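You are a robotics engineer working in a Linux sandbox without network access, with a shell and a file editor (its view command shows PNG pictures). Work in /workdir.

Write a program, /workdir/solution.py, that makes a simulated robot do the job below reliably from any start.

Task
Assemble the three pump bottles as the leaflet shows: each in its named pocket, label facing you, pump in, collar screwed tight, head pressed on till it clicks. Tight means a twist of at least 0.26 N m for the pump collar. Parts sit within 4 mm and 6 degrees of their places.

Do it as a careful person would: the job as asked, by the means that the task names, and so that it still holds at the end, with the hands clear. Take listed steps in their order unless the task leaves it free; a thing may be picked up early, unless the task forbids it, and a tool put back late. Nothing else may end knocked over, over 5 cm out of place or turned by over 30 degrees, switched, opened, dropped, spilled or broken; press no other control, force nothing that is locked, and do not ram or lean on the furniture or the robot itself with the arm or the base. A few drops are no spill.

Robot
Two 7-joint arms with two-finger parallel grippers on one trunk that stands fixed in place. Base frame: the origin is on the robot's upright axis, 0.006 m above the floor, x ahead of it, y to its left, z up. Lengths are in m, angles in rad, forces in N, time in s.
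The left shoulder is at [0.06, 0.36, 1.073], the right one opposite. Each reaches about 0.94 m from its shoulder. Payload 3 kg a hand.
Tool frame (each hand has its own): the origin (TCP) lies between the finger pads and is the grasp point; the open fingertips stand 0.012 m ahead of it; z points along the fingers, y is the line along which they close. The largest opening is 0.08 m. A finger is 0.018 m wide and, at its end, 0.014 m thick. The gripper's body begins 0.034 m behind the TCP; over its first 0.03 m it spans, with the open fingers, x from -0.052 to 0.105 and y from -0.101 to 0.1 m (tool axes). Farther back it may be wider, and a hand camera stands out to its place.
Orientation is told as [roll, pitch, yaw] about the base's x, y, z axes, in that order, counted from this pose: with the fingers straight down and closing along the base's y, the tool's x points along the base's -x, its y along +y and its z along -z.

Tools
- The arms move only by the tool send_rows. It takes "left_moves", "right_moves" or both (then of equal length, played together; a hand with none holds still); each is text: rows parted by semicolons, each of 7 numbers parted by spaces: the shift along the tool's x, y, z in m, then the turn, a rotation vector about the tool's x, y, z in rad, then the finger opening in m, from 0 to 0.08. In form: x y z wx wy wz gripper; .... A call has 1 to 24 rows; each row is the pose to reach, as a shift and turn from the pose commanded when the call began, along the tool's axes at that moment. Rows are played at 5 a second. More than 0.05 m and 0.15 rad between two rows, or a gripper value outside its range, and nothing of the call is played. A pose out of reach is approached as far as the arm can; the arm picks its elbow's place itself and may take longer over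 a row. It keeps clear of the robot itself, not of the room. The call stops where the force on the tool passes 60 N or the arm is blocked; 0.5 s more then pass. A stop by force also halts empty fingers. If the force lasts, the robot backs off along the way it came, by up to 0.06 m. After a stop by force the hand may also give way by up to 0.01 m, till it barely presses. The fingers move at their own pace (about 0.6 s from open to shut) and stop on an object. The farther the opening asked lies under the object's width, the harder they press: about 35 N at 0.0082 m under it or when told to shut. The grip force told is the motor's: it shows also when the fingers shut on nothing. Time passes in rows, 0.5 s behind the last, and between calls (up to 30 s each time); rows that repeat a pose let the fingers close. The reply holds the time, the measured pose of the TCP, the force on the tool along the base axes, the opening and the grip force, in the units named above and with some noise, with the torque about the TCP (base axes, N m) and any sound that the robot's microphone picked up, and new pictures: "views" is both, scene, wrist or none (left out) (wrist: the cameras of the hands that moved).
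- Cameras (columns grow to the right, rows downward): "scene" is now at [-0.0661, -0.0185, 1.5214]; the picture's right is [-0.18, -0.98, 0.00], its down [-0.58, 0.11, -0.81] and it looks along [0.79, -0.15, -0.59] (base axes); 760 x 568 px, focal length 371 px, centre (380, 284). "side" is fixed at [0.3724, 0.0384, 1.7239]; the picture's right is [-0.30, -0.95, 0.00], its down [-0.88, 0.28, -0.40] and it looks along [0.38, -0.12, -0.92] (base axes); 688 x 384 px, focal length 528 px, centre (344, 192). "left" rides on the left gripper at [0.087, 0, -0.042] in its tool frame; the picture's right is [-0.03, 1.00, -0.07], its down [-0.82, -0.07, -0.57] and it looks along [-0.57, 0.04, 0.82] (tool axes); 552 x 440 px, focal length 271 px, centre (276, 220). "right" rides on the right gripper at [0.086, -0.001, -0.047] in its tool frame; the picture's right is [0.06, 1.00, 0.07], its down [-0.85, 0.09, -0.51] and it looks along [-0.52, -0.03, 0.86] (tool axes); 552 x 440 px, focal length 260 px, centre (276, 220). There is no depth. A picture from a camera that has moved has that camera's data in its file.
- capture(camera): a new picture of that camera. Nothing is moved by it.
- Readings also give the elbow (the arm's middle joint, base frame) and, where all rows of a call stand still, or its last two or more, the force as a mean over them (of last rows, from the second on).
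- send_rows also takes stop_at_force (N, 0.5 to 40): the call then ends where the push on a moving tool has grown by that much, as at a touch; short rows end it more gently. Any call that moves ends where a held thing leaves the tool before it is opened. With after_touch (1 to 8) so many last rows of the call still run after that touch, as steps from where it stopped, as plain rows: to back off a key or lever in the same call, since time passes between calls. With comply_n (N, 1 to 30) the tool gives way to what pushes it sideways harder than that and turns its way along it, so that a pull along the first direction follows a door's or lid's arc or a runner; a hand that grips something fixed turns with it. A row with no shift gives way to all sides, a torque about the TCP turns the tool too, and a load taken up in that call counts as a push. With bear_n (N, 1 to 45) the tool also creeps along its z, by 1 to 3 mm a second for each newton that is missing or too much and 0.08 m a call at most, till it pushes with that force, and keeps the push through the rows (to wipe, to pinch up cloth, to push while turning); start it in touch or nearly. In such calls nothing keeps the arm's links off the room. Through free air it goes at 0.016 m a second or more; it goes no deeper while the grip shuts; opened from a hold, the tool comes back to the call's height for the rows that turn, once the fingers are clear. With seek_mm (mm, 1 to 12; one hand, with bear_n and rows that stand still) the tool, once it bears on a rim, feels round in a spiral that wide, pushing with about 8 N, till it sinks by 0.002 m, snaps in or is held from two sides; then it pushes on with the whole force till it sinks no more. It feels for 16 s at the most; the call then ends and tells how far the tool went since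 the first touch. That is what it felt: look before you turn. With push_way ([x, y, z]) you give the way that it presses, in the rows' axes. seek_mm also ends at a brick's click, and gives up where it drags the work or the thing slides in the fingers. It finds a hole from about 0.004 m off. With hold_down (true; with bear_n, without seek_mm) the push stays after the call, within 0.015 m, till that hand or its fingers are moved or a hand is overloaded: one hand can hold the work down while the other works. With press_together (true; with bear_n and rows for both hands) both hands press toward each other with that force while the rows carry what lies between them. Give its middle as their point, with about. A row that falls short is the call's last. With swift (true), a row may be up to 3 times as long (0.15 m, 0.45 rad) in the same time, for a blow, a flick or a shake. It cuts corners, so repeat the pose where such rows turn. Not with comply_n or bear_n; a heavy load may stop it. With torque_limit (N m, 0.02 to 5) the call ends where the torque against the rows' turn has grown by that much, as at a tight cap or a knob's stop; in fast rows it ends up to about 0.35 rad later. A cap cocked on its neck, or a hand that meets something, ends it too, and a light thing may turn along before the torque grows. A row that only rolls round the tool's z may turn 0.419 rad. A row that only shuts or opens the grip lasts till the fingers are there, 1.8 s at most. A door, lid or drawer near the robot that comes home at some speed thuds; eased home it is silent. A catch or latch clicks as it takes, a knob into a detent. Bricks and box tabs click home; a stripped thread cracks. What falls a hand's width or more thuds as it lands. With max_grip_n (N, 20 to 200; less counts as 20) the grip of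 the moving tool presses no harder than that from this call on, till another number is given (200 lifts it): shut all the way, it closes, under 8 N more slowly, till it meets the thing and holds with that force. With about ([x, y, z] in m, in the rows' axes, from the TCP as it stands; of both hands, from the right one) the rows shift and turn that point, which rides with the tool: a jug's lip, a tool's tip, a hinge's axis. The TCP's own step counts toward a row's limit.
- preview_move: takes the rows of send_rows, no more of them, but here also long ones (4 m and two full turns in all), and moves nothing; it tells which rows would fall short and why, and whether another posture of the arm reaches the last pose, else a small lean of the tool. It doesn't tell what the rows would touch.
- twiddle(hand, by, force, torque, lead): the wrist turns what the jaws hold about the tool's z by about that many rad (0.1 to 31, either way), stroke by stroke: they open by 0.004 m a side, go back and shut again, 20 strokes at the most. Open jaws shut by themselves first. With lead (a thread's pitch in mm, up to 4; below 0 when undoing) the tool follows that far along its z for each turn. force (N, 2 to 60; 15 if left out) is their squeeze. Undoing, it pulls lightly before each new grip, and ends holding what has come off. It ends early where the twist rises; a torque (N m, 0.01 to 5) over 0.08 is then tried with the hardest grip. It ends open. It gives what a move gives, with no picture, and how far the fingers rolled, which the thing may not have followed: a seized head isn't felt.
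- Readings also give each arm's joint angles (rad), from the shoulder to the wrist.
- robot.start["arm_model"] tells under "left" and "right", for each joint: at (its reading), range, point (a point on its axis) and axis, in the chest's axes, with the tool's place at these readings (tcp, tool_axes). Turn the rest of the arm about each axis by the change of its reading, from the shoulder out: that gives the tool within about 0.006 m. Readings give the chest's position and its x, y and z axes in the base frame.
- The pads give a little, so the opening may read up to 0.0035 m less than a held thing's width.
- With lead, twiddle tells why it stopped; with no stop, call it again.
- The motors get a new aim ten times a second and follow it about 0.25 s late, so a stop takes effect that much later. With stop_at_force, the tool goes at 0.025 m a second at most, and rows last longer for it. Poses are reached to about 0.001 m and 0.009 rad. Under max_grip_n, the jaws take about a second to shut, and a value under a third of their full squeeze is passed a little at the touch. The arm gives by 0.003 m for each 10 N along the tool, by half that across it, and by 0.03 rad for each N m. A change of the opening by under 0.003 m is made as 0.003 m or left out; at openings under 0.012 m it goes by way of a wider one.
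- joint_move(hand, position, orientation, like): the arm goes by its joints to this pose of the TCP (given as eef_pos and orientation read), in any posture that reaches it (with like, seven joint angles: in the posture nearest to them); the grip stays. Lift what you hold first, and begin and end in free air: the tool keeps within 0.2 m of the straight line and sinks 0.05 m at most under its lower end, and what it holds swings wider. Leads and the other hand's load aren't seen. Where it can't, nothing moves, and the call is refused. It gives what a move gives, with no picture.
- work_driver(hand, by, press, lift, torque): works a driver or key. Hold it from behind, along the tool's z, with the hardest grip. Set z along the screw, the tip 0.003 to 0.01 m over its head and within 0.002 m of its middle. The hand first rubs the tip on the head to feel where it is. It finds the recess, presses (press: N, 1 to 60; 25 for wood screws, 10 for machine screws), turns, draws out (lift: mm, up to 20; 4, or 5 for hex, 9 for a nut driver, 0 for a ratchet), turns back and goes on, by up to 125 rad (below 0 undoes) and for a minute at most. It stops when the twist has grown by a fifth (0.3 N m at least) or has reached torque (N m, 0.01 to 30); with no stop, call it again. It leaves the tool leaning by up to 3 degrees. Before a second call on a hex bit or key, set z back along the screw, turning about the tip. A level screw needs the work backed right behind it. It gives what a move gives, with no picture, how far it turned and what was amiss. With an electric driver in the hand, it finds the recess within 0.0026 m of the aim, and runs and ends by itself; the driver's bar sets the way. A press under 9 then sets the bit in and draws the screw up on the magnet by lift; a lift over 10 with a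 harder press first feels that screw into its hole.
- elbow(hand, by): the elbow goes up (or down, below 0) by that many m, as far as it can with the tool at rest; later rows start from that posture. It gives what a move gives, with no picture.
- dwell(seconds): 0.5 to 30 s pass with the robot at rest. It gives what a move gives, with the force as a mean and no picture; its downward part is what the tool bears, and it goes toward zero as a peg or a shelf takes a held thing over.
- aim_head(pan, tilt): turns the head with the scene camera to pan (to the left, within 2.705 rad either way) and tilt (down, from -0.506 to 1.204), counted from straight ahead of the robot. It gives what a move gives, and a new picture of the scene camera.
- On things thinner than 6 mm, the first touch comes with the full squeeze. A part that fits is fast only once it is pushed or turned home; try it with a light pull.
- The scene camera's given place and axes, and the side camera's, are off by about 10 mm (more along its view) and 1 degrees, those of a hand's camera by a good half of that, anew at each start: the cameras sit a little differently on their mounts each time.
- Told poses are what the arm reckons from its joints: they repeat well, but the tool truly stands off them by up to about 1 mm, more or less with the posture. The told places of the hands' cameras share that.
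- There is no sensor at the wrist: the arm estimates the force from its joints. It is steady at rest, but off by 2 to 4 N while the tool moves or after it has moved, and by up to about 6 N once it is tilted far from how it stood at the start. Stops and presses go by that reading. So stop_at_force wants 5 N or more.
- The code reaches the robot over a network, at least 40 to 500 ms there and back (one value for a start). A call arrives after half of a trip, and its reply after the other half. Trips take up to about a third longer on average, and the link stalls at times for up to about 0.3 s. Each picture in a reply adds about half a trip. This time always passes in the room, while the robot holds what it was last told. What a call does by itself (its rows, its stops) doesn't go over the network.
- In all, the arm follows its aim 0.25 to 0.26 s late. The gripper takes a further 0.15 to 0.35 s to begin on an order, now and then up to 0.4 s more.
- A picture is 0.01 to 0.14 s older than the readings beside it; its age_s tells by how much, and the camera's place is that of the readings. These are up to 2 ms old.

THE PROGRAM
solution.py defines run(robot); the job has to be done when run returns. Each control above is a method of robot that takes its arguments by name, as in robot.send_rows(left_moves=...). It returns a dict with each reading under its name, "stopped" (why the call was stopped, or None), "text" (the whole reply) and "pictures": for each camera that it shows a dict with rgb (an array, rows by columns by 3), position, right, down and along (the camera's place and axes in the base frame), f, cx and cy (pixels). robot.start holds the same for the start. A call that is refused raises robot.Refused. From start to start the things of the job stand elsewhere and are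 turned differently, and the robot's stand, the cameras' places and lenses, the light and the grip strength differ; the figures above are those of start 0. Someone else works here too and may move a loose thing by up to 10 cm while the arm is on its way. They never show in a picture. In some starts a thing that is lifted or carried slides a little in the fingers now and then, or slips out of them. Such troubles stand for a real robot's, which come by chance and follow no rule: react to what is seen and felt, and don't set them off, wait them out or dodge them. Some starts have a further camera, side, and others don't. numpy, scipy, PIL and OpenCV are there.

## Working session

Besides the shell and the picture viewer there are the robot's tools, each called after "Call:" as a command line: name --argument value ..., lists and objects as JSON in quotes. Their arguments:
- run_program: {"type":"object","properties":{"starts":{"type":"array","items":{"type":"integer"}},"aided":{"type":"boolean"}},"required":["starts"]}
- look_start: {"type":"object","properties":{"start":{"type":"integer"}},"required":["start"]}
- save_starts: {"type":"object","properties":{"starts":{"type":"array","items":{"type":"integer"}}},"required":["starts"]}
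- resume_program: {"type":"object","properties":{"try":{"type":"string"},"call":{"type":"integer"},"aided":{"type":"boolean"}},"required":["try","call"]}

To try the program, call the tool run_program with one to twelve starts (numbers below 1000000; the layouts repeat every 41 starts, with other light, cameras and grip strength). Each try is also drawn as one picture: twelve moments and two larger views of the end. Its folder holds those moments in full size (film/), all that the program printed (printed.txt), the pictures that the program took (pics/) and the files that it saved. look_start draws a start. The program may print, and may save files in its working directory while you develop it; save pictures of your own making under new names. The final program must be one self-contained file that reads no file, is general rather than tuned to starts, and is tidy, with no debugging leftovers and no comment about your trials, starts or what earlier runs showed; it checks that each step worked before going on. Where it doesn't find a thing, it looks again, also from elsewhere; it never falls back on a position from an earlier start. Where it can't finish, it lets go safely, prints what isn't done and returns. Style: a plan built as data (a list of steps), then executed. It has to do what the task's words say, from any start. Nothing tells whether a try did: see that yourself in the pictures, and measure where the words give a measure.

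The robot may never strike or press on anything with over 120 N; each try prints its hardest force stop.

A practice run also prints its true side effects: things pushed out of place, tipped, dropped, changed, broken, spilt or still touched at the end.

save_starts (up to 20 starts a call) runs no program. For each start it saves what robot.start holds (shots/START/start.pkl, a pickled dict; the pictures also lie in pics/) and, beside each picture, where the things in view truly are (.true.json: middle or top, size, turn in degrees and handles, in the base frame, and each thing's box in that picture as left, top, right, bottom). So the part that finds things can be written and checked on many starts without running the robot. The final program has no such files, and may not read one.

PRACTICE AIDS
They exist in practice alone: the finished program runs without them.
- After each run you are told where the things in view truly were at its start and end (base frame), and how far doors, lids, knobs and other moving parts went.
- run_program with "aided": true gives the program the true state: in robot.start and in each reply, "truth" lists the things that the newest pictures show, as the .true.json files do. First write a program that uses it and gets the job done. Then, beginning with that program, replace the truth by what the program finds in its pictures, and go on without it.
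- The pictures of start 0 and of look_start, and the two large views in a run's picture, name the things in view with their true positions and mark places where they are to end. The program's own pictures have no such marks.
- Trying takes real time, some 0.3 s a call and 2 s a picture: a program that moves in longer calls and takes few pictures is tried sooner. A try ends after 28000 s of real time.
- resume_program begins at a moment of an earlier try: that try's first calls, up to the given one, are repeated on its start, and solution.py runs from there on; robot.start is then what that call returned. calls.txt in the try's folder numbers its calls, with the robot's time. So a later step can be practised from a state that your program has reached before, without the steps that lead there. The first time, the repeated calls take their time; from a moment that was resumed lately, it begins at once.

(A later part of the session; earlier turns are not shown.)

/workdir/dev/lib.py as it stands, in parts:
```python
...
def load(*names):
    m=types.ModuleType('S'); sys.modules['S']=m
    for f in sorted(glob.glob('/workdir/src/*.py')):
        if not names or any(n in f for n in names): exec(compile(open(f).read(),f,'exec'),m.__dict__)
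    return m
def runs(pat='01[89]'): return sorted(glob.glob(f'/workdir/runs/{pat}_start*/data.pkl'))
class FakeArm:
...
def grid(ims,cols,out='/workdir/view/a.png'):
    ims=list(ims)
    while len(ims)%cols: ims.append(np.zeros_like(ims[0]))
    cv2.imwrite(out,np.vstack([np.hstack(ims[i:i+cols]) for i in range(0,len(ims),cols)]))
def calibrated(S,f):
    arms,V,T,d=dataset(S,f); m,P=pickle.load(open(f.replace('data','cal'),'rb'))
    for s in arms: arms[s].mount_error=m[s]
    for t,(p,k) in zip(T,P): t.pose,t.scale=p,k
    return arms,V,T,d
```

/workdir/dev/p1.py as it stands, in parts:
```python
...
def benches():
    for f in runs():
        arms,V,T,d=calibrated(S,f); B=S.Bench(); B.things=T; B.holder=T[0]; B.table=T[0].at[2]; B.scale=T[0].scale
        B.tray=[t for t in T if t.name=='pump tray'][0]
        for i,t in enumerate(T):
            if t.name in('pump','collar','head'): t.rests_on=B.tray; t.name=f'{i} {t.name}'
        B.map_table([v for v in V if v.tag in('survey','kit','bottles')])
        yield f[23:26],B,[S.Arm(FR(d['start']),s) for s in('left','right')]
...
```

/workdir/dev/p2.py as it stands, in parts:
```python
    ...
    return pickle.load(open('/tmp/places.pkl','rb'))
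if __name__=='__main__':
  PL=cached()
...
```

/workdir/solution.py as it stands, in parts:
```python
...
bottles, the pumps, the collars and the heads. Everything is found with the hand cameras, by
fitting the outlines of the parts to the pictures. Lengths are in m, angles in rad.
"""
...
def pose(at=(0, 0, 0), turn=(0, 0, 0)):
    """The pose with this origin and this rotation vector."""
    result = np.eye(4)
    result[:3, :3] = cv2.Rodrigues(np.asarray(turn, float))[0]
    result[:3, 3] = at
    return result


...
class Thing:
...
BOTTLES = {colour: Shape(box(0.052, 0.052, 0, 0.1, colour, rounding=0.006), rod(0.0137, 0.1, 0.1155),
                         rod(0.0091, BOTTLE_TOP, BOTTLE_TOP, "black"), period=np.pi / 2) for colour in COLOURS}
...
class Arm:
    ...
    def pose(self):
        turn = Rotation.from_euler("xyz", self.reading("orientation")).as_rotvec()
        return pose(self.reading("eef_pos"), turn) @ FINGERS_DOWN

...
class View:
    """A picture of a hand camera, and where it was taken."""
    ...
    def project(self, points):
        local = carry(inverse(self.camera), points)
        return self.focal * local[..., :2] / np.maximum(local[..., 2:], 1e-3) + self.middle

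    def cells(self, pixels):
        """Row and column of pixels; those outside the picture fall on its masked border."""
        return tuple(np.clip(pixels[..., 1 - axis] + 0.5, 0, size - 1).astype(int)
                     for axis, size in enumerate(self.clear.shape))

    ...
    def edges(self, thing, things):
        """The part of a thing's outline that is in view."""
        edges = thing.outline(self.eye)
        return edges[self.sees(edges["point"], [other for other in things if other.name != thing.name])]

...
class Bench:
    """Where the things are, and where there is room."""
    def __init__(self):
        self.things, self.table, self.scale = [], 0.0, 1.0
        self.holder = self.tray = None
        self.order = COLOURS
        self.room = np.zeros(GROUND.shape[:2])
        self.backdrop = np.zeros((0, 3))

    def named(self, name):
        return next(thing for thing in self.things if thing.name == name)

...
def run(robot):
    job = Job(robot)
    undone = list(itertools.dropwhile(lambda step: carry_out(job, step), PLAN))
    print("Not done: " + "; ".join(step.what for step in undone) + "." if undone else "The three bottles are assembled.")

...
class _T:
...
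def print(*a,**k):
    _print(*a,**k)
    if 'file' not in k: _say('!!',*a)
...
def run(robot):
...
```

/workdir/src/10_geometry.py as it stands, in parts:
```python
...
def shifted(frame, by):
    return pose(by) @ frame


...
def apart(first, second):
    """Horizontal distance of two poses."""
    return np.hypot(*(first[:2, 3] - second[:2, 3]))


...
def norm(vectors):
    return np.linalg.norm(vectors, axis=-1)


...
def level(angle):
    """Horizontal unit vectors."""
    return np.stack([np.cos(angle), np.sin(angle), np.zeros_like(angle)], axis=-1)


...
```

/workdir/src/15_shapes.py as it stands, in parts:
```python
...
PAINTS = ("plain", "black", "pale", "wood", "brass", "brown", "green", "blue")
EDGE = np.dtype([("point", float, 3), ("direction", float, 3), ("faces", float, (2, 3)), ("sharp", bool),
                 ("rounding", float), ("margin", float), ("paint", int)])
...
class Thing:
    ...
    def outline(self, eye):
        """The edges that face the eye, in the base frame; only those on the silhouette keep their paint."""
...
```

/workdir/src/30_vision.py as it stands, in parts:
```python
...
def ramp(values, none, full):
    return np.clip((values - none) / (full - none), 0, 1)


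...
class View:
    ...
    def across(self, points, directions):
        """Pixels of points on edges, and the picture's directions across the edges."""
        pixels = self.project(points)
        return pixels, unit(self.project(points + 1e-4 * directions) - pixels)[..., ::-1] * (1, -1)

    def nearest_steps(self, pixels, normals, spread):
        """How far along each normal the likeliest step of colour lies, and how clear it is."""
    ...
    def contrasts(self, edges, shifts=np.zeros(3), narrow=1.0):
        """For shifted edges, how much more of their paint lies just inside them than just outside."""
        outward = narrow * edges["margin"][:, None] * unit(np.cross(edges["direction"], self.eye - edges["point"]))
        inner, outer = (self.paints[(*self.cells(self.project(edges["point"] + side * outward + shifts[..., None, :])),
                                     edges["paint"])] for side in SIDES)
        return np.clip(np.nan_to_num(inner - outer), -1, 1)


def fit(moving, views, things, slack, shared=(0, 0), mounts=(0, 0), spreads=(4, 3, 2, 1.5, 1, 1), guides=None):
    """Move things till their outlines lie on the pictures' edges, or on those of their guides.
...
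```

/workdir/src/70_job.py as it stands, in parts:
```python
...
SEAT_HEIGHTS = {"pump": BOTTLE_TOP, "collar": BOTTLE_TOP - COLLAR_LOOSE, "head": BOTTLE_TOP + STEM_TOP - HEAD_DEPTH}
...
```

```bash
cd /workdir; grep -v "travel\|park" runs/020_start100/trace.txt | cut -c1-190 | head -60
```

```text
== STEP 0 look over the table after call 0
3 PIC right survey.picture
5 PIC right survey.picture
8 PIC left survey.picture
10 PIC left survey.picture
12 PIC left survey.look.picture
14 PIC left survey.look.picture
16 PIC left survey.look.picture
19 PIC right survey.look.picture
21 PIC right survey.look.picture
23 PIC right survey.look.picture
25 50.3 r survey.touch_table.feel [0.5744, 0.0498, 0.7504] [-0.003, 0.002, -0.002] F [0.1, 1.4, 1.0] M 0.12 w 0.0 36 TOUCH
26 51.3 r survey.touch_table.move [0.5745, 0.0503, 0.82] [0.007, 0.0, -0.002] F [0.2, 1.9, -3.0] M 0.05 w 0.0 36
   table 0.7384 seen 0.7385 scale 0.928 [0.927, 0.93] [ 1.7665  7.7179 14.7976  4.6348  1.7472 -4.4454] [-2.3018  0.9671 -4.1375  9.405   0.0148 -5.8568]
   plates [-0.7  5.8] ('brown', 'green', 'blue')
   label brown bottle [ 2.   0.   0.  -0.8]
   label green bottle [ 0.   0.  -1.5  3.5]
   label blue bottle [-1.1  0.  -0.8  2.6]
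== STEP 1 set the holder with its name plates to the front after call 26
   plan holder left cost 0.1 lean 0.0 at [0.     0.0337 0.0254] way [0. 0. 1.] 0.0s
29 PIC left take.approach.picture
   spot holder True 0.71 moved [-0.3  0.8 -0. ] -0.1 err [-0.9  0.5  0.1] yaw -0 tilt 0/0 0.1s
30 80.6 l bring.take.move [0.7319, 0.1902, 0.7992] [0.0, 0.0, -0.047] F [1.9, 1.0, 1.0] M 0.05 w 0.0378 0
31 82.7 l bring.take.feel [0.7319, 0.1911, 0.7636] [0.0, 0.002, -0.056] F [1.6, 1.9, -0.6] M 0.06 w 0.0378 0
32 83.9 l bring.take.grip [0.7319, 0.1912, 0.7637] [0.0, 0.002, -0.054] F [1.3, 2.6, -0.6] M 0.21 w 0.0179 48
33 86.0 l bring.take.feel [0.7311, 0.1911, 0.7979] [-0.003, -0.002, -0.058] F [2.3, 0.3, -15.6] M 0.05 w 0.0179 48
35 PIC left put.present.picture
   inhand holder 0.46 [-0.4  0.   0.6] [ 0.8 -0.2 -0.1] err [-0.3  0.1 -0.1] yaw 0 tilt 1/1 0.0s
36 89.8 l present.settle.move [0.6136, 0.1098, 0.7993] [0.007, 0.014, -1.583] F [3.0, 1.4, -14.6] M 0.09 w 0.0179 48
37 90.6 l present.settle.move [0.6139, 0.1105, 0.8] [0.014, 0.003, -1.564] F [3.1, 1.2, -14.1] M -0.02 w 0.0179 48
38 91.3 l present.settle.move [0.6131, 0.1107, 0.7988] [0.01, 0.01, -1.574] F [3.4, 1.5, -14.8] M 0.01 w 0.0179 48
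39 93.8 l bring.put.feel [0.6153, 0.1109, 0.7647] [0.012, 0.004, -1.569] F [1.3, 1.8, -15.9] M 0.02 w 0.0179 49 TOUCH
40 94.9 l bring.put.release [0.6142, 0.1102, 0.7651] [0.021, 0.003, -1.571] F [2.3, 1.8, -1.2] M -0.05 w 0.0308 0
41 96.3 l bring.put.move [0.6139, 0.1106, 0.8344] [0.019, 0.003, -1.571] F [1.7, 0.3, 0.5] M -0.04 w 0.0308 0
42 PIC left bring.put.picture
   spot holder True 0.67 moved [ 1.9 -0.1  0. ] -0.1 err [-0.1 -0.1  0.1] yaw -0 tilt 0/0 0.0s
44 PIC left face_holder.look.picture
   spot holder True 0.71 moved [-0.4 -0.4  0. ] 0.1 err [-0.5 -0.5  0.1] yaw 0 tilt 0/0 0.0s
   plates [4.6 0. ] ('brown', 'green', 'blue')
== STEP 2 stand the right bottle in its pocket after call 44
   plan blue bottle left cost 0.0 lean 0.0 at [0.     0.     0.1087] way [0. 0. 1.] 0.1s
46 PIC left take.approach.picture
   spot blue bottle False 0.22 moved [0. 0. 0.] 0.0 err [ 0.  -0.5 -0.1] yaw -0 tilt 0/0 0.0s
48 PIC left find.look.picture
50 PIC left find.look.picture
   spot blue bottle True 0.54 moved [0.  0.4 0. ] 91.3 err [ 0.1 -0.1 -0.1] yaw 91 tilt 0/0 1.0s
   label blue bottle [ 0.   0.  -0.4  0.9]
52 PIC left find_front.look.picture
   label blue bottle [ 0.   0.  -0.4  2.3]
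   plan blue bottle left cost 0.0 lean 0.0 at [0.     0.     0.1087] way [0. 0. 1.] 0.1s
54 PIC left take.approach.picture
   spot blue bottle False 0.18 moved [0. 0. 0.] 0.0 err [ 0.1 -0.1 -0.1] yaw 1 tilt 0/0 0.0s
56 PIC left find.look.picture
58 PIC left find.look.picture
   spot blue bottle True 0.52 moved [-0.1  0.   0. ] 89.5 err [-0.1 -0.1 -0.1] yaw 91 tilt 0/0 1.1s
   label blue bottle [ 0.   0.  -0.4  0.9]
60 PIC left find_front.look.picture
   label blue bottle [ 0.   0.  -0.4  2.3]
   plan blue bottle left cost 0.0 lean 0.0 at [0.     0.     0.1087] way [0. 0. 1.] 0.1s
62 PIC left take.approach.picture
```

```bash
cd /workdir; grep -v "travel\|park\|PIC\|\.move\|release\|plan " runs/020_start101/trace.txt | cut -c1-170 | head -130
```

```text
== STEP 0 look over the table after call 0
25 51.8 r survey.touch_table.feel [0.6056, 0.0846, 0.7584] [0.0, -0.002, 0.002] F [-0.3, 0.5, 1.9] M 0.15 w 0.0 34 TOUCH
   table 0.7464 seen 0.7437 scale 0.954 [0.954, 0.956] [ 1.6067  3.5519  0.7438 -0.0447  0.3088  3.79  ] [ 0.5083 -0.3276  0.5149 -1.2555 -7.7786  0.3938]
   plates [ 1.1 -0.4] ('brown', 'green', 'blue')
   label brown bottle [0.  0.  0.  1.9]
   label green bottle [ 0.5  0.  -0.3 -1.4]
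   label green bottle [ 1.6  0.  -0.3 -1.4]
   label blue bottle [-1.   0.  -1.5 -0.8]
== STEP 1 set the holder with its name plates to the front after call 29
   spot holder True 0.82 moved [-0.9  0.9  0. ] -0.0 err [-0.5  0.5  1.6] yaw -0 tilt 0/0 0.1s
33 86.7 l bring.take.feel [0.7518, 0.2259, 0.7725] [-0.004, 0.004, -0.021] F [0.9, 0.5, 0.4] M 0.15 w 0.0383 0
37 90.5 l bring.take.grip [0.751, 0.226, 0.7726] [-0.002, 0.002, -0.019] F [0.4, -1.2, 0.2] M 0.21 w 0.0184 44
38 92.8 l bring.take.feel [0.7506, 0.2262, 0.8072] [0.002, 0.004, -0.021] F [0.0, 0.7, -11.6] M -0.16 w 0.0184 44
   inhand holder 0.53 [-0.   1.2  0.4] [ 0.2 -0.3 -0. ] err [1.9 1.2 0.9] yaw 0 tilt 1/0 0.0s
44 101.4 l bring.put.feel [0.6247, 0.1601, 0.7726] [0.002, 0.007, -1.576] F [-1.2, 1.5, -11.4] M 0.08 w 0.0184 43 TOUCH
   spot holder True 0.74 moved [0.3 0.3 0. ] -0.0 err [1.3 1.3 1.6] yaw -0 tilt 0/0 0.0s
   spot holder True 0.79 moved [-0.9 -0.5  0. ] 0.0 err [0.4 0.8 1.6] yaw 0 tilt 0/0 0.0s
   plates [6.1 0. ] ('brown', 'green', 'blue')
== STEP 2 stand the right bottle in its pocket after call 49
   spot blue bottle True 0.53 moved [ 0.1 -0.2  0. ] -1.9 err [ 1.2 -0.1  0.5] yaw -2 tilt 0/0 0.0s
53 116.0 l bring.take.feel [0.6864, 0.3672, 0.8638] [-0.002, 0.0, -2.551] F [-0.4, 0.3, -1.0] M 0.25 w 0.046 0
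57 120.2 l bring.take.grip [0.6864, 0.3668, 0.8628] [0.0, 0.0, -2.552] F [-0.1, 0.5, 0.1] M 0.12 w 0.0254 43
58 122.7 l bring.take.feel [0.6862, 0.3672, 0.9025] [-0.002, 0.0, -2.552] F [-0.4, 0.1, -1.2] M -0.15 w 0.0254 44
   inhand blue bottle 0.51 [ 0.8  1.1 -0.9] [-0.3 -0.2 -3.4] err [-0.3  0.5  2. ] yaw 1 tilt 0/0 0.0s
   spot holder True 0.72 moved [0.  0.2 0. ] -0.0 err [0.4 0.9 1.6] yaw -0 tilt 0/0 0.0s
   inhand blue bottle 0.50 [ 0.3  0.2 -0.2] [ 0.  -0.3 -1. ] err [-0.6  1.7  2.6] yaw 2 tilt 0/0 0.0s
   spot holder False 0.35 moved [0. 0. 0.] 0.0 err [0.4 0.9 1.6] yaw -0 tilt 0/0 0.0s
   spot holder True 0.37 moved [ 0.4 -0.   0. ] -180.0 err [0.8 0.9 1.6] yaw -180 tilt 0/0 1.6s
   plates [0. 0.] ('brown', 'green', 'blue')
   plates [0. 0.] ('brown', 'green', 'blue')
   plates [0. 4.] ('brown', 'green', 'blue')
   inhand blue bottle 0.49 [ 0.1  0.1 -0.2] [-0.  -0.2 -4.6] err [-0.8  1.3  2.8] yaw 2 tilt 0/1 0.0s
   spot holder False 0.35 moved [0. 0. 0.] 0.0 err [0.8 0.9 1.6] yaw 0 tilt 0/0 0.0s
   spot holder True 0.37 moved [-0.  -0.1  0. ] -180.0 err [0.8 0.8 1.6] yaw -180 tilt 0/0 1.6s
   plates [0. 0.] ('brown', 'green', 'blue')
   plates [0. 0.] ('brown', 'green', 'blue')
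   plates [0.  2.6] ('brown', 'green', 'blue')
   inhand blue bottle 0.49 [0.3 0.1 0. ] [-0.1  0.1 -0.3] err [-1.3  1.6  1.7] yaw 3 tilt 0/1 0.0s
   spot holder True 0.48 moved [-0.6  5.2  0. ] -0.2 err [0.2 6.1 1.6] yaw -0 tilt 0/0 0.0s
86 170.3 l bring.put.feel [0.5905, 0.084, 0.8917] [-0.012, 0.01, -0.159] F [0.1, -0.4, -2.4] M 0.11 w 0.0252 42 TOUCH
87 174.0 l bring.put.seek [0.5905, 0.0811, 0.8675] [-0.003, 0.002, -0.15] F [0.7, 0.5, 1.4] M 0.11 w 0.0251 43 the left tool went since the first touch: [-0.0009, -0.0009
   spot blue bottle True 0.58 moved [-0.1 -3.4  0. ] -0.2 err [-0.   0.5  1.3] yaw -0 tilt 0/0 0.0s
== STEP 3 stand the middle bottle in its pocket after call 90
   spot green bottle True 0.45 moved [-1.3 -0.5  0. ] 0.8 err [-0.4  0.3  0.5] yaw -0 tilt 0/0 0.0s
94 184.8 l bring.take.feel [0.7311, 0.4588, 0.8626] [0.002, -0.005, 1.307] F [0.6, 0.5, -0.6] M 0.06 w 0.0461 0
98 189.3 l bring.take.grip [0.7318, 0.4584, 0.8622] [0.002, -0.003, 1.302] F [0.7, -0.3, -1.2] M 0.07 w 0.0253 44
99 191.8 l bring.take.feel [0.7311, 0.4583, 0.9025] [0.002, -0.003, 1.302] F [0.4, 1.2, -0.6] M -0.07 w 0.0253 44
   inhand green bottle 0.45 [ 1.9  0.8 -1.1] [ 0.2 -0.5  0.1] err [-0.5  1.2  1.7] yaw 0 tilt 1/0 0.0s
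   spot holder True 0.49 moved [ 0.1 -3.1  0. ] 0.2 err [0.4 1.  1.6] yaw 0 tilt 0/0 0.0s
105 200.5 l bring.put.feel [0.5903, 0.1597, 0.8901] [0.005, 0.003, -0.531] F [1.0, -1.4, 0.5] M -0.02 w 0.0252 44 TOUCH
106 209.2 l bring.put.seek [0.5936, 0.1595, 0.868] [0.009, 0.026, -0.595] F [0.2, 1.0, 1.4] M 0.04 w 0.0253 44 the left tool went since the first touch: [0.0028, 0.0, -0.
   spot green bottle True 0.52 moved [-0.8 -0.1  0. ] -0.7 err [0.6 0.9 1.3] yaw -1 tilt 0/0 0.0s
== STEP 4 stand the left bottle in its pocket after call 109
   spot brown bottle True 0.54 moved [-0.4 -0.3  0. ] 0.8 err [0.5 0.7 0.5] yaw 0 tilt 0/0 0.0s
113 220.2 l bring.take.feel [0.6087, 0.553, 0.8631] [0.0, 0.0, 0.445] F [-0.1, 0.4, -1.2] M 0.11 w 0.0463 0
115 222.3 l bring.take.grip [0.6083, 0.554, 0.8627] [0.002, 0.0, 0.445] F [0.0, 0.3, -0.9] M 0.08 w 0.0253 44
116 224.7 l bring.take.feel [0.6084, 0.5532, 0.9022] [0.002, 0.0, 0.445] F [0.0, 0.3, -1.8] M -0.13 w 0.0253 44
   inhand brown bottle 0.53 [ 1.8  0.8 -1.2] [ 0.2 -0.1  1.4] err [-0.1  1.2  2. ] yaw -0 tilt 1/0 0.0s
   spot holder True 0.51 moved [0.2 0.  0. ] -0.1 err [0.5 1.  1.6] yaw -0 tilt 0/0 0.0s
122 233.9 l bring.put.feel [0.5907, 0.2404, 0.8672] [0.005, 0.003, -1.026] F [-0.1, 0.4, 0.3] M 0.17 w 0.0253 44 TOUCH
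   spot brown bottle False 0.24 moved [0. 0. 0.] 0.0 err [0.6 1.2 1.3] yaw -0 tilt 0/0 0.0s
!! Trying to stand the left bottle in its pocket: the brown bottle does not sit in its place.
126 239.7 l back_off.feel [0.59, 0.2401, 0.9867] [0.005, 0.003, -1.026] F [0.5, -1.5, -0.9] M -0.17 w 0.0383 0
   spot brown bottle True 0.37 moved [ 3.8 -1.8 -4.8] 98.5 err [ 4.4 -0.7 -3.5] yaw 98 tilt 0/0 1.1s
   label brown bottle [0. 0. 0. 0.]
   label brown bottle [0. 0. 0. 0.]
   label brown bottle [0. 0. 0. 0.]
   label brown bottle [0. 0. 0. 0.]
   label brown bottle [0. 0. 0. 0.]
   spot brown bottle False 0.27 moved [0. 0. 0.] 0.0 err [ 4.4 -0.7 -3.5] yaw 98 tilt 0/0 0.0s
   spot brown bottle True 0.38 moved [-0.   0.5  0. ] 80.4 err [ 4.3 -0.1 -3.5] yaw 179 tilt 0/0 1.1s
   label brown bottle [0. 0. 0. 0.]
   label brown bottle [0. 0. 0. 0.]
   label brown bottle [0. 0. 0. 0.]
   label brown bottle [0. 0. 0. 0.]
   label brown bottle [0. 0. 0. 0.]
   spot brown bottle True 0.45 moved [-0.2  1.4  0. ] 2.8 err [ 4.1  1.2 -3.5] yaw -178 tilt 0/0 0.0s
160 300.1 l bring.take.feel [0.5935, 0.2422, 0.8631] [-0.004, 0.005, 0.295] F [-0.9, 0.0, -0.3] M 0.05 w 0.0458 0
164 303.9 l bring.take.grip [0.5928, 0.242, 0.8631] [-0.005, 0.004, 0.295] F [1.3, 0.0, 0.9] M 0.0 w 0.0249 44
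165 306.1 l bring.take.feel [0.5927, 0.2427, 0.9017] [0.0, 0.003, 0.295] F [-0.3, 1.0, -1.7] M -0.13 w 0.0249 44
   inhand brown bottle 0.34 [-1.2 -0.5  1.7] [0.7 3.6 4.9] err [-1.6  0.2 -0.8] yaw 175 tilt 4/0 0.0s
   spot holder True 0.53 moved [ 1. -0.  0.] -0.1 err [1.5 0.  1.6] yaw -0 tilt 0/0 0.0s
   inhand brown bottle 0.41 [ 0.5  0.8 -0.5] [ 0.6 -0.2 -0.3] err [-1.4  0.1 -0.5] yaw 176 tilt 1/4 0.0s
   spot holder True 0.52 moved [-0.2 -0.   0. ] -0.1 err [ 1.3 -0.   1.6] yaw -0 tilt 0/0 0.0s
174 319.9 l bring.put.feel [0.5917, 0.2424, 0.8894] [0.009, -0.052, -2.805] F [-0.5, 0.7, 0.5] M 0.19 w 0.0248 44 TOUCH
175 325.1 l bring.put.seek [0.5923, 0.243, 0.869] [0.009, -0.046, -2.867] F [-0.5, -0.1, -1.6] M 0.15 w 0.0248 44 the left tool went since the first touch: [0.0006, 0.000
   spot brown bottle True 0.59 moved [ 0.  -0.3  0. ] 1.0 err [ 0.7 -0.1  1.3] yaw -179 tilt 0/0 0.0s
== STEP 5 put the left pump in after call 178
   spot third pump True 0.72 moved [-0.7  1.   0. ] 0.0 err [0.  0.8 1.5] yaw 0 tilt 0/0 0.0s
182 339.1 l bring.take.feel [0.7248, -0.0313, 0.8787] [-0.003, 0.002, -0.431] F [0.0, 1.1, 0.0] M 0.06 w 0.0328 0
186 342.8 l bring.take.grip [0.7252, -0.0309, 0.8782] [0.003, 0.002, -0.424] F [0.0, 1.0, 0.5] M 0.07 w 0.0118 44
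187 348.3 l bring.take.feel [0.7249, -0.0311, 0.994] [0.005, 0.0, -0.433] F [-0.3, 0.4, -1.8] M -0.07 w 0.0121 44
   inhand third pump 0.55 [ 0.6  1.  -0.2] [-0.  -1.2  0. ] err [0.4 1.  2.6] yaw 0 tilt 1/0 0.0s
   spot holder True 0.50 moved [-0.5  0.9  0. ] 0.4 err [0.8 0.9 1.6] yaw 0 tilt 0/0 0.0s
   spot brown bottle True 0.62 moved [0.1 0.2 0. ] -2.6 err [-0.2  1.   1.3] yaw 179 tilt 0/0 0.0s
193 359.8 l bring.put.feel [0.591, 0.2418, 0.8846] [0.004, 0.021, -0.281] F [-0.2, 1.3, 1.4] M 0.1 w 0.0121 44 TOUCH
   spot third pump True 0.79 moved [ 1.3 -0.6  0. ] 0.0 err [0.1 0.4 1.3] yaw 0 tilt 0/0 0.0s
== STEP 6 put the middle pump in after call 196
   spot first pump True 0.63 moved [-0.   0.1  0. ] 0.0 err [ 1.2 -0.3  1.5] yaw 0 tilt 0/0 0.0s
201 372.5 r bring.take.feel [0.7477, -0.0996, 0.8787] [0.001, -0.003, 0.297] F [-0.8, -1.5, 0.7] M -0.07 w 0.0323 0
205 376.3 r bring.take.grip [0.7466, -0.0997, 0.8789] [0.003, 0.005, 0.297] F [0.2, -0.7, 1.4] M -0.02 w 0.0121 44
206 381.5 r bring.take.feel [0.7465, -0.1007, 0.9926] [0.003, -0.003, 0.297] F [0.2, -1.0, -0.6] M -0.07 w 0.0121 44
   inhand first pump 0.45 [ 1.5  0.6 -1.7] [-0.4 -2.1 -0. ] err [0.8 0.  2.5] yaw 0 tilt 2/0 0.0s
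   spot holder False 0.35 moved [0. 0. 0.] 0.0 err [0.8 0.9 1.6] yaw 0 tilt 0/0 0.0s
   spot holder True 0.39 moved [ 0.4 -1.   0. ] -0.2 err [ 1.2 -0.1  1.6] yaw -0 tilt 0/0 8.8s
   inhand first pump 0.47 [-0.6  0.7  0.7] [ 0.4 -0.3 -0. ] err [1.3 0.7 2.3] yaw 0 tilt 1/2 0.0s
   spot holder True 0.38 moved [0.  0.1 0. ] 0.3 err [ 1.3 -0.1  1.6] yaw 0 tilt 0/0 0.0s
   spot green bottle True 0.41 moved [-0.3  0.1  0. ] 0.3 err [0.2 0.  1.3] yaw -0 tilt 0/0 0.0s
218 410.5 r bring.put.feel [0.5907, 0.163, 0.8848] [0.0, 0.044, 0.785] F [-0.5, -1.2, 1.6] M 0.24 w 0.0121 43 TOUCH
   spot first pump True 0.74 moved [0.6 1.3 0. ] 0.0 err [0.8 0.3 1.3] yaw 0 tilt 0/0 0.0s
== STEP 7 put the right pump in after call 221
   spot second pump True 0.64 moved [-0.1  0.4  0. ] 0.0 err [ 0.7 -0.4  1.5] yaw 0 tilt 0/0 0.0s
225 420.7 r bring.take.feel [0.7693, -0.1679, 0.8792] [0.002, -0.003, 0.257] F [-0.1, -1.9, 0.5] M 0.14 w 0.0321 0
229 424.5 r bring.take.grip [0.7694, -0.1686, 0.8781] [-0.004, 0.0, 0.259] F [0.5, -3.2, 1.2] M 0.1 w 0.012 44
230 429.9 r bring.take.feel [0.7683, -0.1678, 0.994] [-0.004, 0.0, 0.259] F [0.3, -1.4, -1.0] M -0.07 w 0.012 44
   inhand second pump 0.48 [ 0.4 -0.1 -0.6] [ 0.3 -1.3 -0. ] err [0.6 0.1 1.8] yaw 0 tilt 1/0 0.0s
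   spot holder True 0.48 moved [-0.1 -0.1  0. ] -0.2 err [ 1.2 -0.2  1.6] yaw -0 tilt 0/0 0.0s
   spot blue bottle True 0.41 moved [-0.1  3.3  0. ] -0.2 err [1.  0.6 1.3] yaw -0 tilt 0/0 0.0s
236 441.6 r bring.put.feel [0.5923, 0.0824, 0.8839] [0.0, 0.019, 0.777] F [-0.1, -2.6, 2.8] M 0.01 w 0.012 44 TOUCH
   spot second pump True 0.75 moved [0.8 0.3 0. ] 0.0 err [ 0.7 -0.2  1.3] yaw 0 tilt 0/0 0.0s
== STEP 8 lay the left collar on after call 239
   spot second collar True 0.63 moved [-0.3  0.9  0. ] 0.0 err [0.9 0.8 1.3] yaw 0 tilt 0/0 0.0s
243 476.6 r bring.take.feel [0.7031, -0.2, 0.7684] [0.0, -0.199, 0.965] F [0.0, -3.5, 3.6] M 0.17 w 0.043 0
244 478.3 r bring.take.grip [0.7031, -0.2003, 0.7682] [0.0, -0.199, 0.963] F [-0.3, -3.5, 3.3] M 0.17 w 0.0338 44
   inhand second collar 0.53 [-0.3  0.2  0.2] [0.  0.2 0. ] err [1.2 0.4 1.3] yaw 0 tilt 0/0 0.0s
   spot holder True 0.46 moved [0.1 0.1 0. ] 0.3 err [ 1.3 -0.1  1.6] yaw 0 tilt 0/0 0.0s
   spot brown bottle True 0.57 moved [0.4 0.5 0. ] 0.3 err [0.4 0.5 1.3] yaw 179 tilt 0/0 0.0s
251 490.1 r bring.put.feel [0.5905, 0.2422, 0.8788] [0.0, -0.199, 0.764] F [1.1, -2.2, 3.4] M 0.15 w 0.0338 44 TOUCH
   spot second collar False 0.12 moved [0. 0. 0.] 0.0 err [1.4 0.5 1.6] yaw 0 tilt 0/0 0.0s
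!! Trying to lay the left collar on: the second collar does not sit in its place.
```

```bash
cd /workdir; cat > dev/rp.py <<'EOF'
"""replay a run offline with the run's own solution.py; snapshots at each picture"""
import sys,pickle,glob,types,copy,os,io,numpy as np,cv2
from lib import overlay,grid,load
class End(BaseException): pass
class Fake:
    class Refused(Exception): pass
    def __init__(s,d,upto): 
        s.d=d; s.start,s.log=pickle.load(open(d+'/log.pkl','rb')); s.i=0; s.n=0; s.upto=upto
    def __getattr__(s,name):
        if name.startswith('__'): raise AttributeError(name)
        def call(**k):
            if s.hook: s.hook(s.n)
            if s.n>=s.upto or s.i>=len(s.log): raise End()
            nm,r=s.log[s.i]; s.i+=1
            assert nm==name,(s.n,nm,name)
            if isinstance(r,str): raise s.Refused(r)
            s.n+=1
            for c,p in r['pictures'].items(): p['rgb']=cv2.imread(f'{s.d}/pics/{s.n:03d}_{c}.png')[...,::-1].copy()
            return r
        return call
def folder(n): return glob.glob(f'/workdir/runs/{n}')[0] if 'start' in n else sorted(glob.glob(f'/workdir/runs/*_start{n}'))[-1]
def snaps(name):
    """{call number: (things, view data)} as the program believed just after using that picture"""
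    d=folder(name); fn=d+'/snaps.pkl'
    if os.path.exists(fn): return d,pickle.load(open(fn,'rb'))
    S=types.ModuleType('R'); sys.modules['R']=S; S._REPLAY=1
    exec(compile(open(d+'/solution.py').read(),d+'/solution.py','exec'),S.__dict__); S._T.f=io.StringIO(); S._print=lambda *a,**k:0
    R=Fake(d,1e9); out={}; last={}
    init=S.View.__init__
    def vi(v,arm,p): init(v,arm,p); last[R.n]=(arm,p,arm.width)
    S.View.__init__=vi
    def hook(n):
        if n in last and n not in out:
            arm,p,w=last[n]; B=S._T.job.bench
            out[n]=dict(things=[(t.name,t.pose.copy(),t.scale,t.rests_on and t.rests_on.name,t.lost) for t in B.things],table=B.table,side=arm.side,pic={a:b for a,b in p.items() if a!='rgb'},width=w,told=arm.told_mount,err=arm.mount_error,balance=arm.balance,held=arm.held and arm.held.name,truth=S._T.truth,tool=arm.pose,room=B.room,backdrop=B.backdrop)
    R.hook=hook
    try: S.run(R)
    except End: pass
    except Exception as e: print('replay ended:',repr(e))
    hook(R.n); pickle.dump(out,open(fn,'wb')); return d,out
def scene(S,d,n,s):
    from lib import FakeArm
    a=FakeArm(S,s['side'],s['told']); a.mount_error=s['err']; a.balance=s['balance']; a.width=s['width']; a.pose=s['tool']
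    rgb=cv2.imread(f"{d}/pics/{n:03d}_{s['side']}.png")[...,::-1].copy(); v=S.View(a,{**s['pic'],'rgb':rgb}); v.rgb=rgb
    B=S.Bench(); sh={'holder':S.HOLDER,'pump':S.PUMP,'collar':S.COLLAR,'head':S.HEAD,'tray':S.PUMP_TRAY}
    B.things=[S.Thing(nm,sh.get(nm.split()[-1]) or S.BOTTLES[nm.split()[0]],p.copy(),k,lost=l) for nm,p,k,r,l in s['things']]
    for t,x in zip(B.things,s['things']): t.rests_on=x[3] and B.named(x[3])
    if B.things: B.holder=B.things[0]; B.scale=B.holder.scale
    B.tray=next((t for t in B.things if t.kind=='tray'),None); B.table=s['table']; B.room=s['room']; B.backdrop=s['backdrop']; a.held=s['held'] and B.named(s['held'])
    return B,v
if __name__=='__main__':
    S=load(); ims=[]
    for arg in sys.argv[1:]:
        name,ns=arg.split(':'); d,sn=snaps(name)
        for n in map(int,ns.split(',')):
            B,v=scene(S,d,n,sn[n]); im=v.rgb[...,::-1].copy()
            for t in B.things:
                if not t.lost: im[v.cells(v.project(v.edges(t,B.things)['point']))]=(255,0,255)
            cv2.putText(im,f'{name}:{n}',(4,430),0,.5,(0,255,255),1); ims.append(im)
    grid(ims,min(3,len(ims)))
EOF
grep PIC runs/020_start101/trace.txt | awk '{print $1,$4}' | tr '\n' ';'; cd dev; time python rp.py 100:46 101:62,125,254,208,232
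```

```text
3 survey.picture;5 survey.picture;8 survey.picture;10 survey.picture;12 survey.look.picture;14 survey.look.picture;16 survey.look.picture;19 survey.look.picture;21 survey.look.picture;23 survey.look.picture;29 find_front.look.picture;31 take.approach.picture;40 put.present.picture;47 bring.put.picture;49 face_holder.look.picture;51 take.approach.picture;60 put.present.picture;62 put.present.picture;64 find.look.picture;66 find.look.picture;68 find_front.look.picture;70 find_front.look.picture;72 put.present.picture;74 find.look.picture;76 find.look.picture;78 find_front.look.picture;80 find_front.look.picture;82 put.present.picture;90 bring.put.picture;92 take.approach.picture;101 put.present.picture;109 bring.put.picture;111 take.approach.picture;118 put.present.picture;125 bring.put.picture;128 find.look.picture;130 find.look.picture;132 find_front.look.picture;134 find_front.look.picture;136 find_front.look.picture;139 find_front.look.picture;142 take.approach.picture;144 find.look.picture;146 find.look.picture;148 find_front.look.picture;150 find_front.look.picture;152 find_front.look.picture;155 find_front.look.picture;158 take.approach.picture;168 put.present.picture;170 put.present.picture;178 bring.put.picture;180 take.approach.picture;189 put.present.picture;196 bring.put.picture;199 take.approach.picture;208 put.present.picture;210 find.look.picture;212 find.look.picture;214 put.present.picture;221 bring.put.picture;223 take.approach.picture;232 put.present.picture;239 bring.put.picture;241 take.approach.picture;247 put.present.picture;254 bring.put.picture;258 find.look.picture;260 find.look.picture;263 find.look.picture;265 find.look.picture;replay ended: TypeError("'NoneType' object is not subscriptable")[ WARN:0@0.472] global loadsave.cpp:275 findDecoder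 imread_('/workdir/runs/020_start100/pics/005_right.png'): can't open/read file: check file path/integrity
Traceback (most recent call last):
  File "/workdir/dev/rp.py", line 56, in <module>
    B,v=scene(S,d,n,sn[n]); im=v.rgb[...,::-1].copy()
                    ~~^^^
KeyError: 46

real	0m0.676s
user	0m0.699s
sys	0m0.088s
```

```bash
cd /workdir; ls runs/020_start100/pics | grep png | tr '\n' ' '; echo; head -12 runs/020_start100/calls.txt; head -14 runs/020_start100/trace.txt | cut -c1-150; ls runs/020_start101/pics | grep -c png; du -sh runs/020_start101; df -h . | tail -1
```

```text
000_left.png 000_right.png 000_scene.png 000_side.png 003_right.png 006_right.png 010_left.png 012_left.png 015_left.png 017_left.png 019_left.png 023_right.png 026_right.png 028_right.png 036_left.png 044_left.png 052_left.png 055_left.png 058_left.png 060_left.png 062_left.png 065_left.png 067_left.png 069_left.png 072_left.png 074_left.png 076_left.png 080_left.png 082_left.png 085_left.png 087_left.png 089_left.png 091_left.png 094_left.png 096_left.png 098_left.png 100_left.png 103_left.png 105_left.png 108_left.png 111_left.png 113_left.png 115_left.png 117_left.png 120_left.png 122_left.png 124_left.png 126_left.png 129_left.png 131_left.png 133_left.png 
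1 1.8 s send_rows
2 3.3 s send_rows
3 3.4 s capture
4 5.4 s send_rows
5 5.5 s capture
6 8.0 s send_rows
7 10.9 s send_rows
8 11.0 s capture
9 13.8 s send_rows
10 13.8 s capture
11 25.5 s send_rows
12 25.6 s capture
== STEP 0 look over the table after call 0
1 1.8 l travel.park.move [0.4197, 0.4198, 1.0997] [-0.002, -0.002, -0.002] F [-0.2, 2.5, 1.9] M 0.07 w 0.0801 0
2 3.3 r survey.travel.move [0.62, -0.0493, 1.1009] [0.002, 0.149, -0.002] F [1.1, 1.0, -2.8] M -0.08 w 0.0801 0
3 PIC right survey.picture
4 5.4 r survey.travel.move [0.6203, -0.3007, 1.0999] [0.0, 0.148, 0.002] F [-0.3, 2.1, -0.5] M 0.0 w 0.0801 0
5 PIC right survey.picture
6 8.0 r travel.park.move [0.421, -0.4198, 1.1008] [-0.004, 0.002, 0.0] F [1.5, 2.2, -1.0] M -0.15 w 0.0801 0
7 10.9 l survey.travel.move [0.6209, 0.1819, 1.1005] [0.0, 0.155, 0.002] F [1.4, 0.0, 0.3] M 0.03 w 0.0801 0
8 PIC left survey.picture
9 13.8 l survey.travel.move [0.6206, 0.448, 1.0994] [0.004, 0.148, 0.0] F [2.6, 0.5, -0.6] M 0.03 w 0.0801 0
10 PIC left survey.picture
11 25.5 l look.travel.move [0.6413, 0.4516, 0.991] [0.0, 0.051, -1.098] F [0.5, 0.1, 0.8] M -0.04 w 0.0801 0
12 PIC left survey.look.picture
13 27.8 l look.travel.move [0.6052, 0.3764, 0.9909] [-0.002, 0.044, 0.002] F [1.6, 0.7, 1.1] M -0.03 w 0.0801 0
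75
38M	runs/020_start101
/dev/vda        252G  2.3G   79G   3% /
```

```bash
cd /workdir/dev; rm ../runs/020*/snaps.pkl; python - <<'EOF'
s=open('rp.py').read()
s=s.replace("s.upto=upto\n","s.upto=upto; s.files=iter(sorted((f for f in glob.glob(d+'/pics/*.png') if '/000_' not in f),key=lambda f:int(os.path.basename(f).split('_')[0])))\n")
s=s.replace("p['rgb']=cv2.imread(f'{s.d}/pics/{s.n:03d}_{c}.png')","p['file']=next(s.files); p['rgb']=cv2.imread(p['file'])")
s=s.replace('''cv2.imread(f"{d}/pics/{n:03d}_{s['side']}.png")''',"cv2.imread(s['pic']['file'])")
open('rp.py','w').write(s)
EOF
time python rp.py 100:46 101:62,125,254,208,232
```

```text
real	2m2.343s
user	2m2.925s
sys	0m0.235s
```

View /workdir/view/a.png

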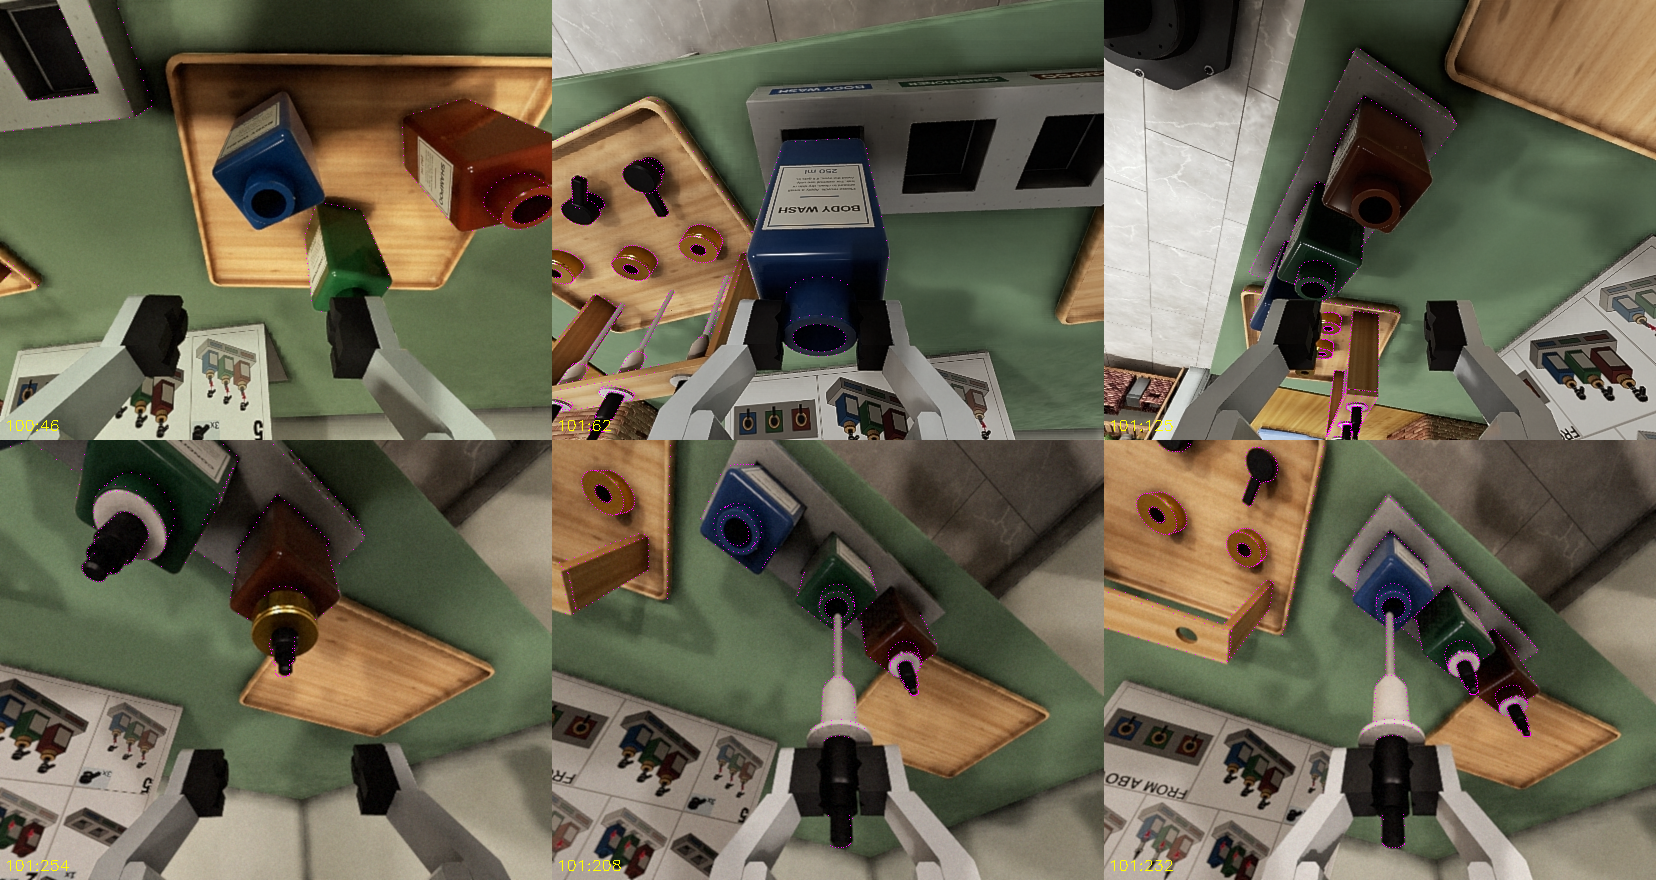

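```bash
cd /workdir/dev; cat > a1.py <<'EOF'
from rp import *
from lib import *
S=load(); rng=np.random.default_rng(0); R=[]
def tensor(v):
    im=np.sqrt(np.maximum(v.image,0)+10); gx,gy=cv2.Sobel(im,-1,1,0),cv2.Sobel(im,-1,0,1)
    J=cv2.GaussianBlur(np.stack([(gx*gx-gy*gy).sum(2),(2*gx*gy).sum(2),(gx*gx+gy*gy).sum(2)],-1),(0,0),.8)
    v.J=J[...,:2]/(J[...,2:]+np.percentile(J[...,2],40))
def feats(t,v,T):
    e=v.edges(t,T)
    if len(e)<15: return None
    p,n=v.across(e['point'],e['direction']); st=v.nearest_steps(p,n,1)[1].sum()/(len(e)+5)
    pe=e[e['paint']>0]; c=v.contrasts(pe,narrow=.6).sum()/(len(pe)+5)
    J=v.J[v.cells(p)]; o=J[:,0]*(n[:,0]**2-n[:,1]**2)+J[:,1]*2*n[:,0]*n[:,1]
    return st,c,o.sum()/(len(e)+5),S.ramp(o,.3,.8).sum()/(len(e)+5)
def sample(t,v,T,label,tag):
    t=S.replace(t); n=len(t.outline(v.eye))
    if S.norm(t.at-v.eye)>.4 or len(v.edges(t,T))<.5*n: return
    S.fit([t],[v],T,S.STANDING,spreads=(5,4,3,2,1.5,1)); f=feats(t,v,T)
    if f: R.append((t.kind,label,tag,*f))
def both(v,T,tag,B=None):
    for t in T:
        if t.kind=='tray': continue
        sample(t,v,T,1,tag+' '+t.name)
        u=S.replace(t,pose=S.shifted(t.pose,S.level(rng.uniform(0,7))*rng.uniform(.025,.07))@S.pose(turn=rng.uniform(0,7)*S.Z*(rng.random()<.5)))
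        if all(S.apart(u.pose,o.pose)>.02 for o in T if o.kind==t.kind): sample(u,v,T,0,tag+' '+t.name)
        if t.kind=='bottle' and B and t.rests_on:
            have=[x.kind for x in B.load(t)]+[x.kind for x in T if x.lost]
            for kind,sh in(('pump',S.PUMP),('collar',S.COLLAR),('head',S.HEAD)):
                if kind not in have: sample(S.Thing('x '+kind,sh,t.pose@S.pose(t.scale*S.SEAT_HEIGHTS[kind]*S.Z),t.scale),v,T,-1,tag+' '+t.name); break
d,sn=snaps('020_start101')
for n,s in sn.items():
    if n>29 and not 125<n<178: B,v=scene(S,d,n,s); tensor(v); both(v,B.things,f'101:{n}',B)
d,sn=snaps('020_start100')
for n,s in sn.items():
    if 28<n<56: B,v=scene(S,d,n,s); tensor(v); both(v,B.things,f'100:{n}',B)
for f in runs():
    arms,V,T,d=calibrated(S,f)
    for i,t in enumerate(T): t.name=f'{i} {t.name}'
    for i,v in enumerate(V): tensor(v); both(v,T,f[23:26]+'/%d'%i)
pickle.dump(R,open('/tmp/R.pkl','wb'))
for kind in('holder','bottle','pump','collar','head'):
    for lab in(1,0,-1):
        A=np.array([r[3:] for r in R if r[0]==kind and r[1]==lab])
        if not len(A): continue
        A=np.column_stack([A,A[:,0]*np.sqrt(np.maximum(A[:,1],0))]); q=(0,2,10,50) if lab==1 else (50,90,98,100)
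        print(kind,lab,len(A),*[np.percentile(A[:,i],q).round(2) for i in range(5)])
EOF
time python a1.py
```

```text
holder 1 102 [0.47 0.48 0.57 0.76] [0.21 0.23 0.58 0.82] [0.61 0.68 0.77 0.88] [0.66 0.76 0.82 0.91] [0.21 0.23 0.42 0.69]
holder 0 88 [0.14 0.39 0.48 0.55] [-0.01  0.13  0.27  0.31] [0.06 0.36 0.46 0.57] [0.2  0.48 0.57 0.65] [0.   0.12 0.22 0.28]
bottle 1 199 [0.29 0.49 0.57 0.67] [0.26 0.38 0.48 0.6 ] [0.49 0.56 0.7  0.78] [0.53 0.61 0.74 0.81] [0.22 0.32 0.41 0.52]
bottle 0 203 [0.12 0.21 0.28 0.33] [-0.01  0.14  0.22  0.3 ] [0.03 0.13 0.2  0.35] [0.17 0.28 0.33 0.53] [0.   0.06 0.11 0.13]
pump 1 211 [0.48 0.51 0.59 0.71] [0.17 0.44 0.62 0.81] [0.51 0.62 0.66 0.73] [0.62 0.69 0.72 0.79] [0.23 0.37 0.48 0.61]
pump 0 190 [0.11 0.23 0.3  0.42] [-0.01  0.09  0.17  0.3 ] [-0.02  0.11  0.16  0.26] [0.14 0.24 0.33 0.45] [0.   0.04 0.1  0.18]
pump -1 18 [0.3  0.34 0.37 0.37] [0.12 0.22 0.26 0.27] [0.29 0.45 0.5  0.5 ] [0.38 0.54 0.58 0.59] [0.1  0.14 0.14 0.14]
collar 1 258 [0.45 0.47 0.56 0.67] [0.19 0.31 0.46 0.79] [0.64 0.72 0.77 0.83] [0.67 0.77 0.81 0.88] [0.34 0.41 0.45 0.57]
collar 0 245 [0.08 0.15 0.2  0.36] [-0.01  0.05  0.13  0.3 ] [0.02 0.15 0.25 0.44] [0.15 0.26 0.36 0.46] [0.   0.02 0.06 0.2 ]
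collar -1 14 [0.22 0.27 0.31 0.33] [0.13 0.14 0.19 0.21] [0.09 0.31 0.47 0.52] [0.17 0.35 0.48 0.52] [0.08 0.1  0.12 0.13]
head 1 204 [0.55 0.59 0.65 0.77] [0.6  0.67 0.77 0.86] [0.61 0.65 0.7  0.79] [0.66 0.7  0.74 0.83] [0.43 0.52 0.59 0.7 ]
head 0 206 [0.11 0.22 0.31 0.43] [-0.03  0.09  0.2   0.41] [0.04 0.18 0.27 0.3 ] [0.15 0.3  0.4  0.49] [0.   0.05 0.1  0.28]
head -1 12 [0.21 0.32 0.36 0.37] [-0.01  0.26  0.29  0.3 ] [0.01 0.14 0.16 0.16] [0.15 0.25 0.26 0.26] [0.   0.13 0.13 0.13]
real	0m27.817s
user	0m27.350s
sys	0m0.523s
```

```bash
cd /workdir/dev; python - <<'EOF'
import pickle,numpy as np
R=pickle.load(open('/tmp/R.pkl','rb')); A=np.array([r[3:] for r in R]); L=np.array([r[1] for r in R])
st,c,o,o2=A.T; c0=np.maximum(c,0); o0=np.maximum(o,0)
for n,f in(('lin',.7*o+.3*c),('lin3',.5*o+.25*c+.25*st),('geo',o0**.75*c0**.25),('geo2',o0*c0**.25),('o',o)):
    print(n,np.sort(f[L==1])[:8].round(2),np.sort(f[L<1])[::-1][:8].round(2))
f=o0**.75*c0**.25
print([(R[i][2],f[i].round(2)) for i in np.argsort(np.where(L==1,f,9))[:6]]); print([(R[i][:3],f[i].round(2)) for i in np.argsort(np.where(L<1,-f,9))[:8]])
EOF
```

```text
lin [0.45 0.51 0.52 0.52 0.52 0.54 0.54 0.54] [0.48 0.39 0.38 0.38 0.37 0.36 0.35 0.34]
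lin3 [0.45 0.48 0.48 0.5  0.51 0.52 0.52 0.52] [0.49 0.4  0.38 0.36 0.36 0.36 0.36 0.35]
geo [0.45 0.47 0.5  0.51 0.51 0.52 0.52 0.52] [0.47 0.39 0.36 0.34 0.33 0.33 0.32 0.31]
geo2 [0.38 0.42 0.42 0.44 0.45 0.45 0.46 0.47] [0.41 0.32 0.29 0.28 0.27 0.26 0.25 0.25]
o [0.49 0.5  0.51 0.51 0.53 0.56 0.58 0.58] [0.57 0.52 0.5  0.5  0.49 0.45 0.44 0.44]
[('100/10 5 blue bottle', np.float64(0.45)), ('124/6 2 pump', np.float64(0.47)), ('101:247 brown bottle', np.float64(0.5)), ('101:208 holder', np.float64(0.51)), ('133/8 4 pump', np.float64(0.51)), ('101:214 holder', np.float64(0.52))]
[(('holder', 0, '101:82 holder'), np.float64(0.47)), (('holder', 0, '153/5 0 holder'), np.float64(0.39)), (('holder', 0, '150/12 0 holder'), np.float64(0.36)), (('pump', -1, '101:232 blue bottle'), np.float64(0.34)), (('pump', -1, '101:208 green bottle'), np.float64(0.33)), (('holder', 0, '157/2 0 holder'), np.float64(0.33)), (('pump', -1, '101:189 brown bottle'), np.float64(0.32)), (('holder', 0, '153/11 0 holder'), np.float64(0.31))]
```

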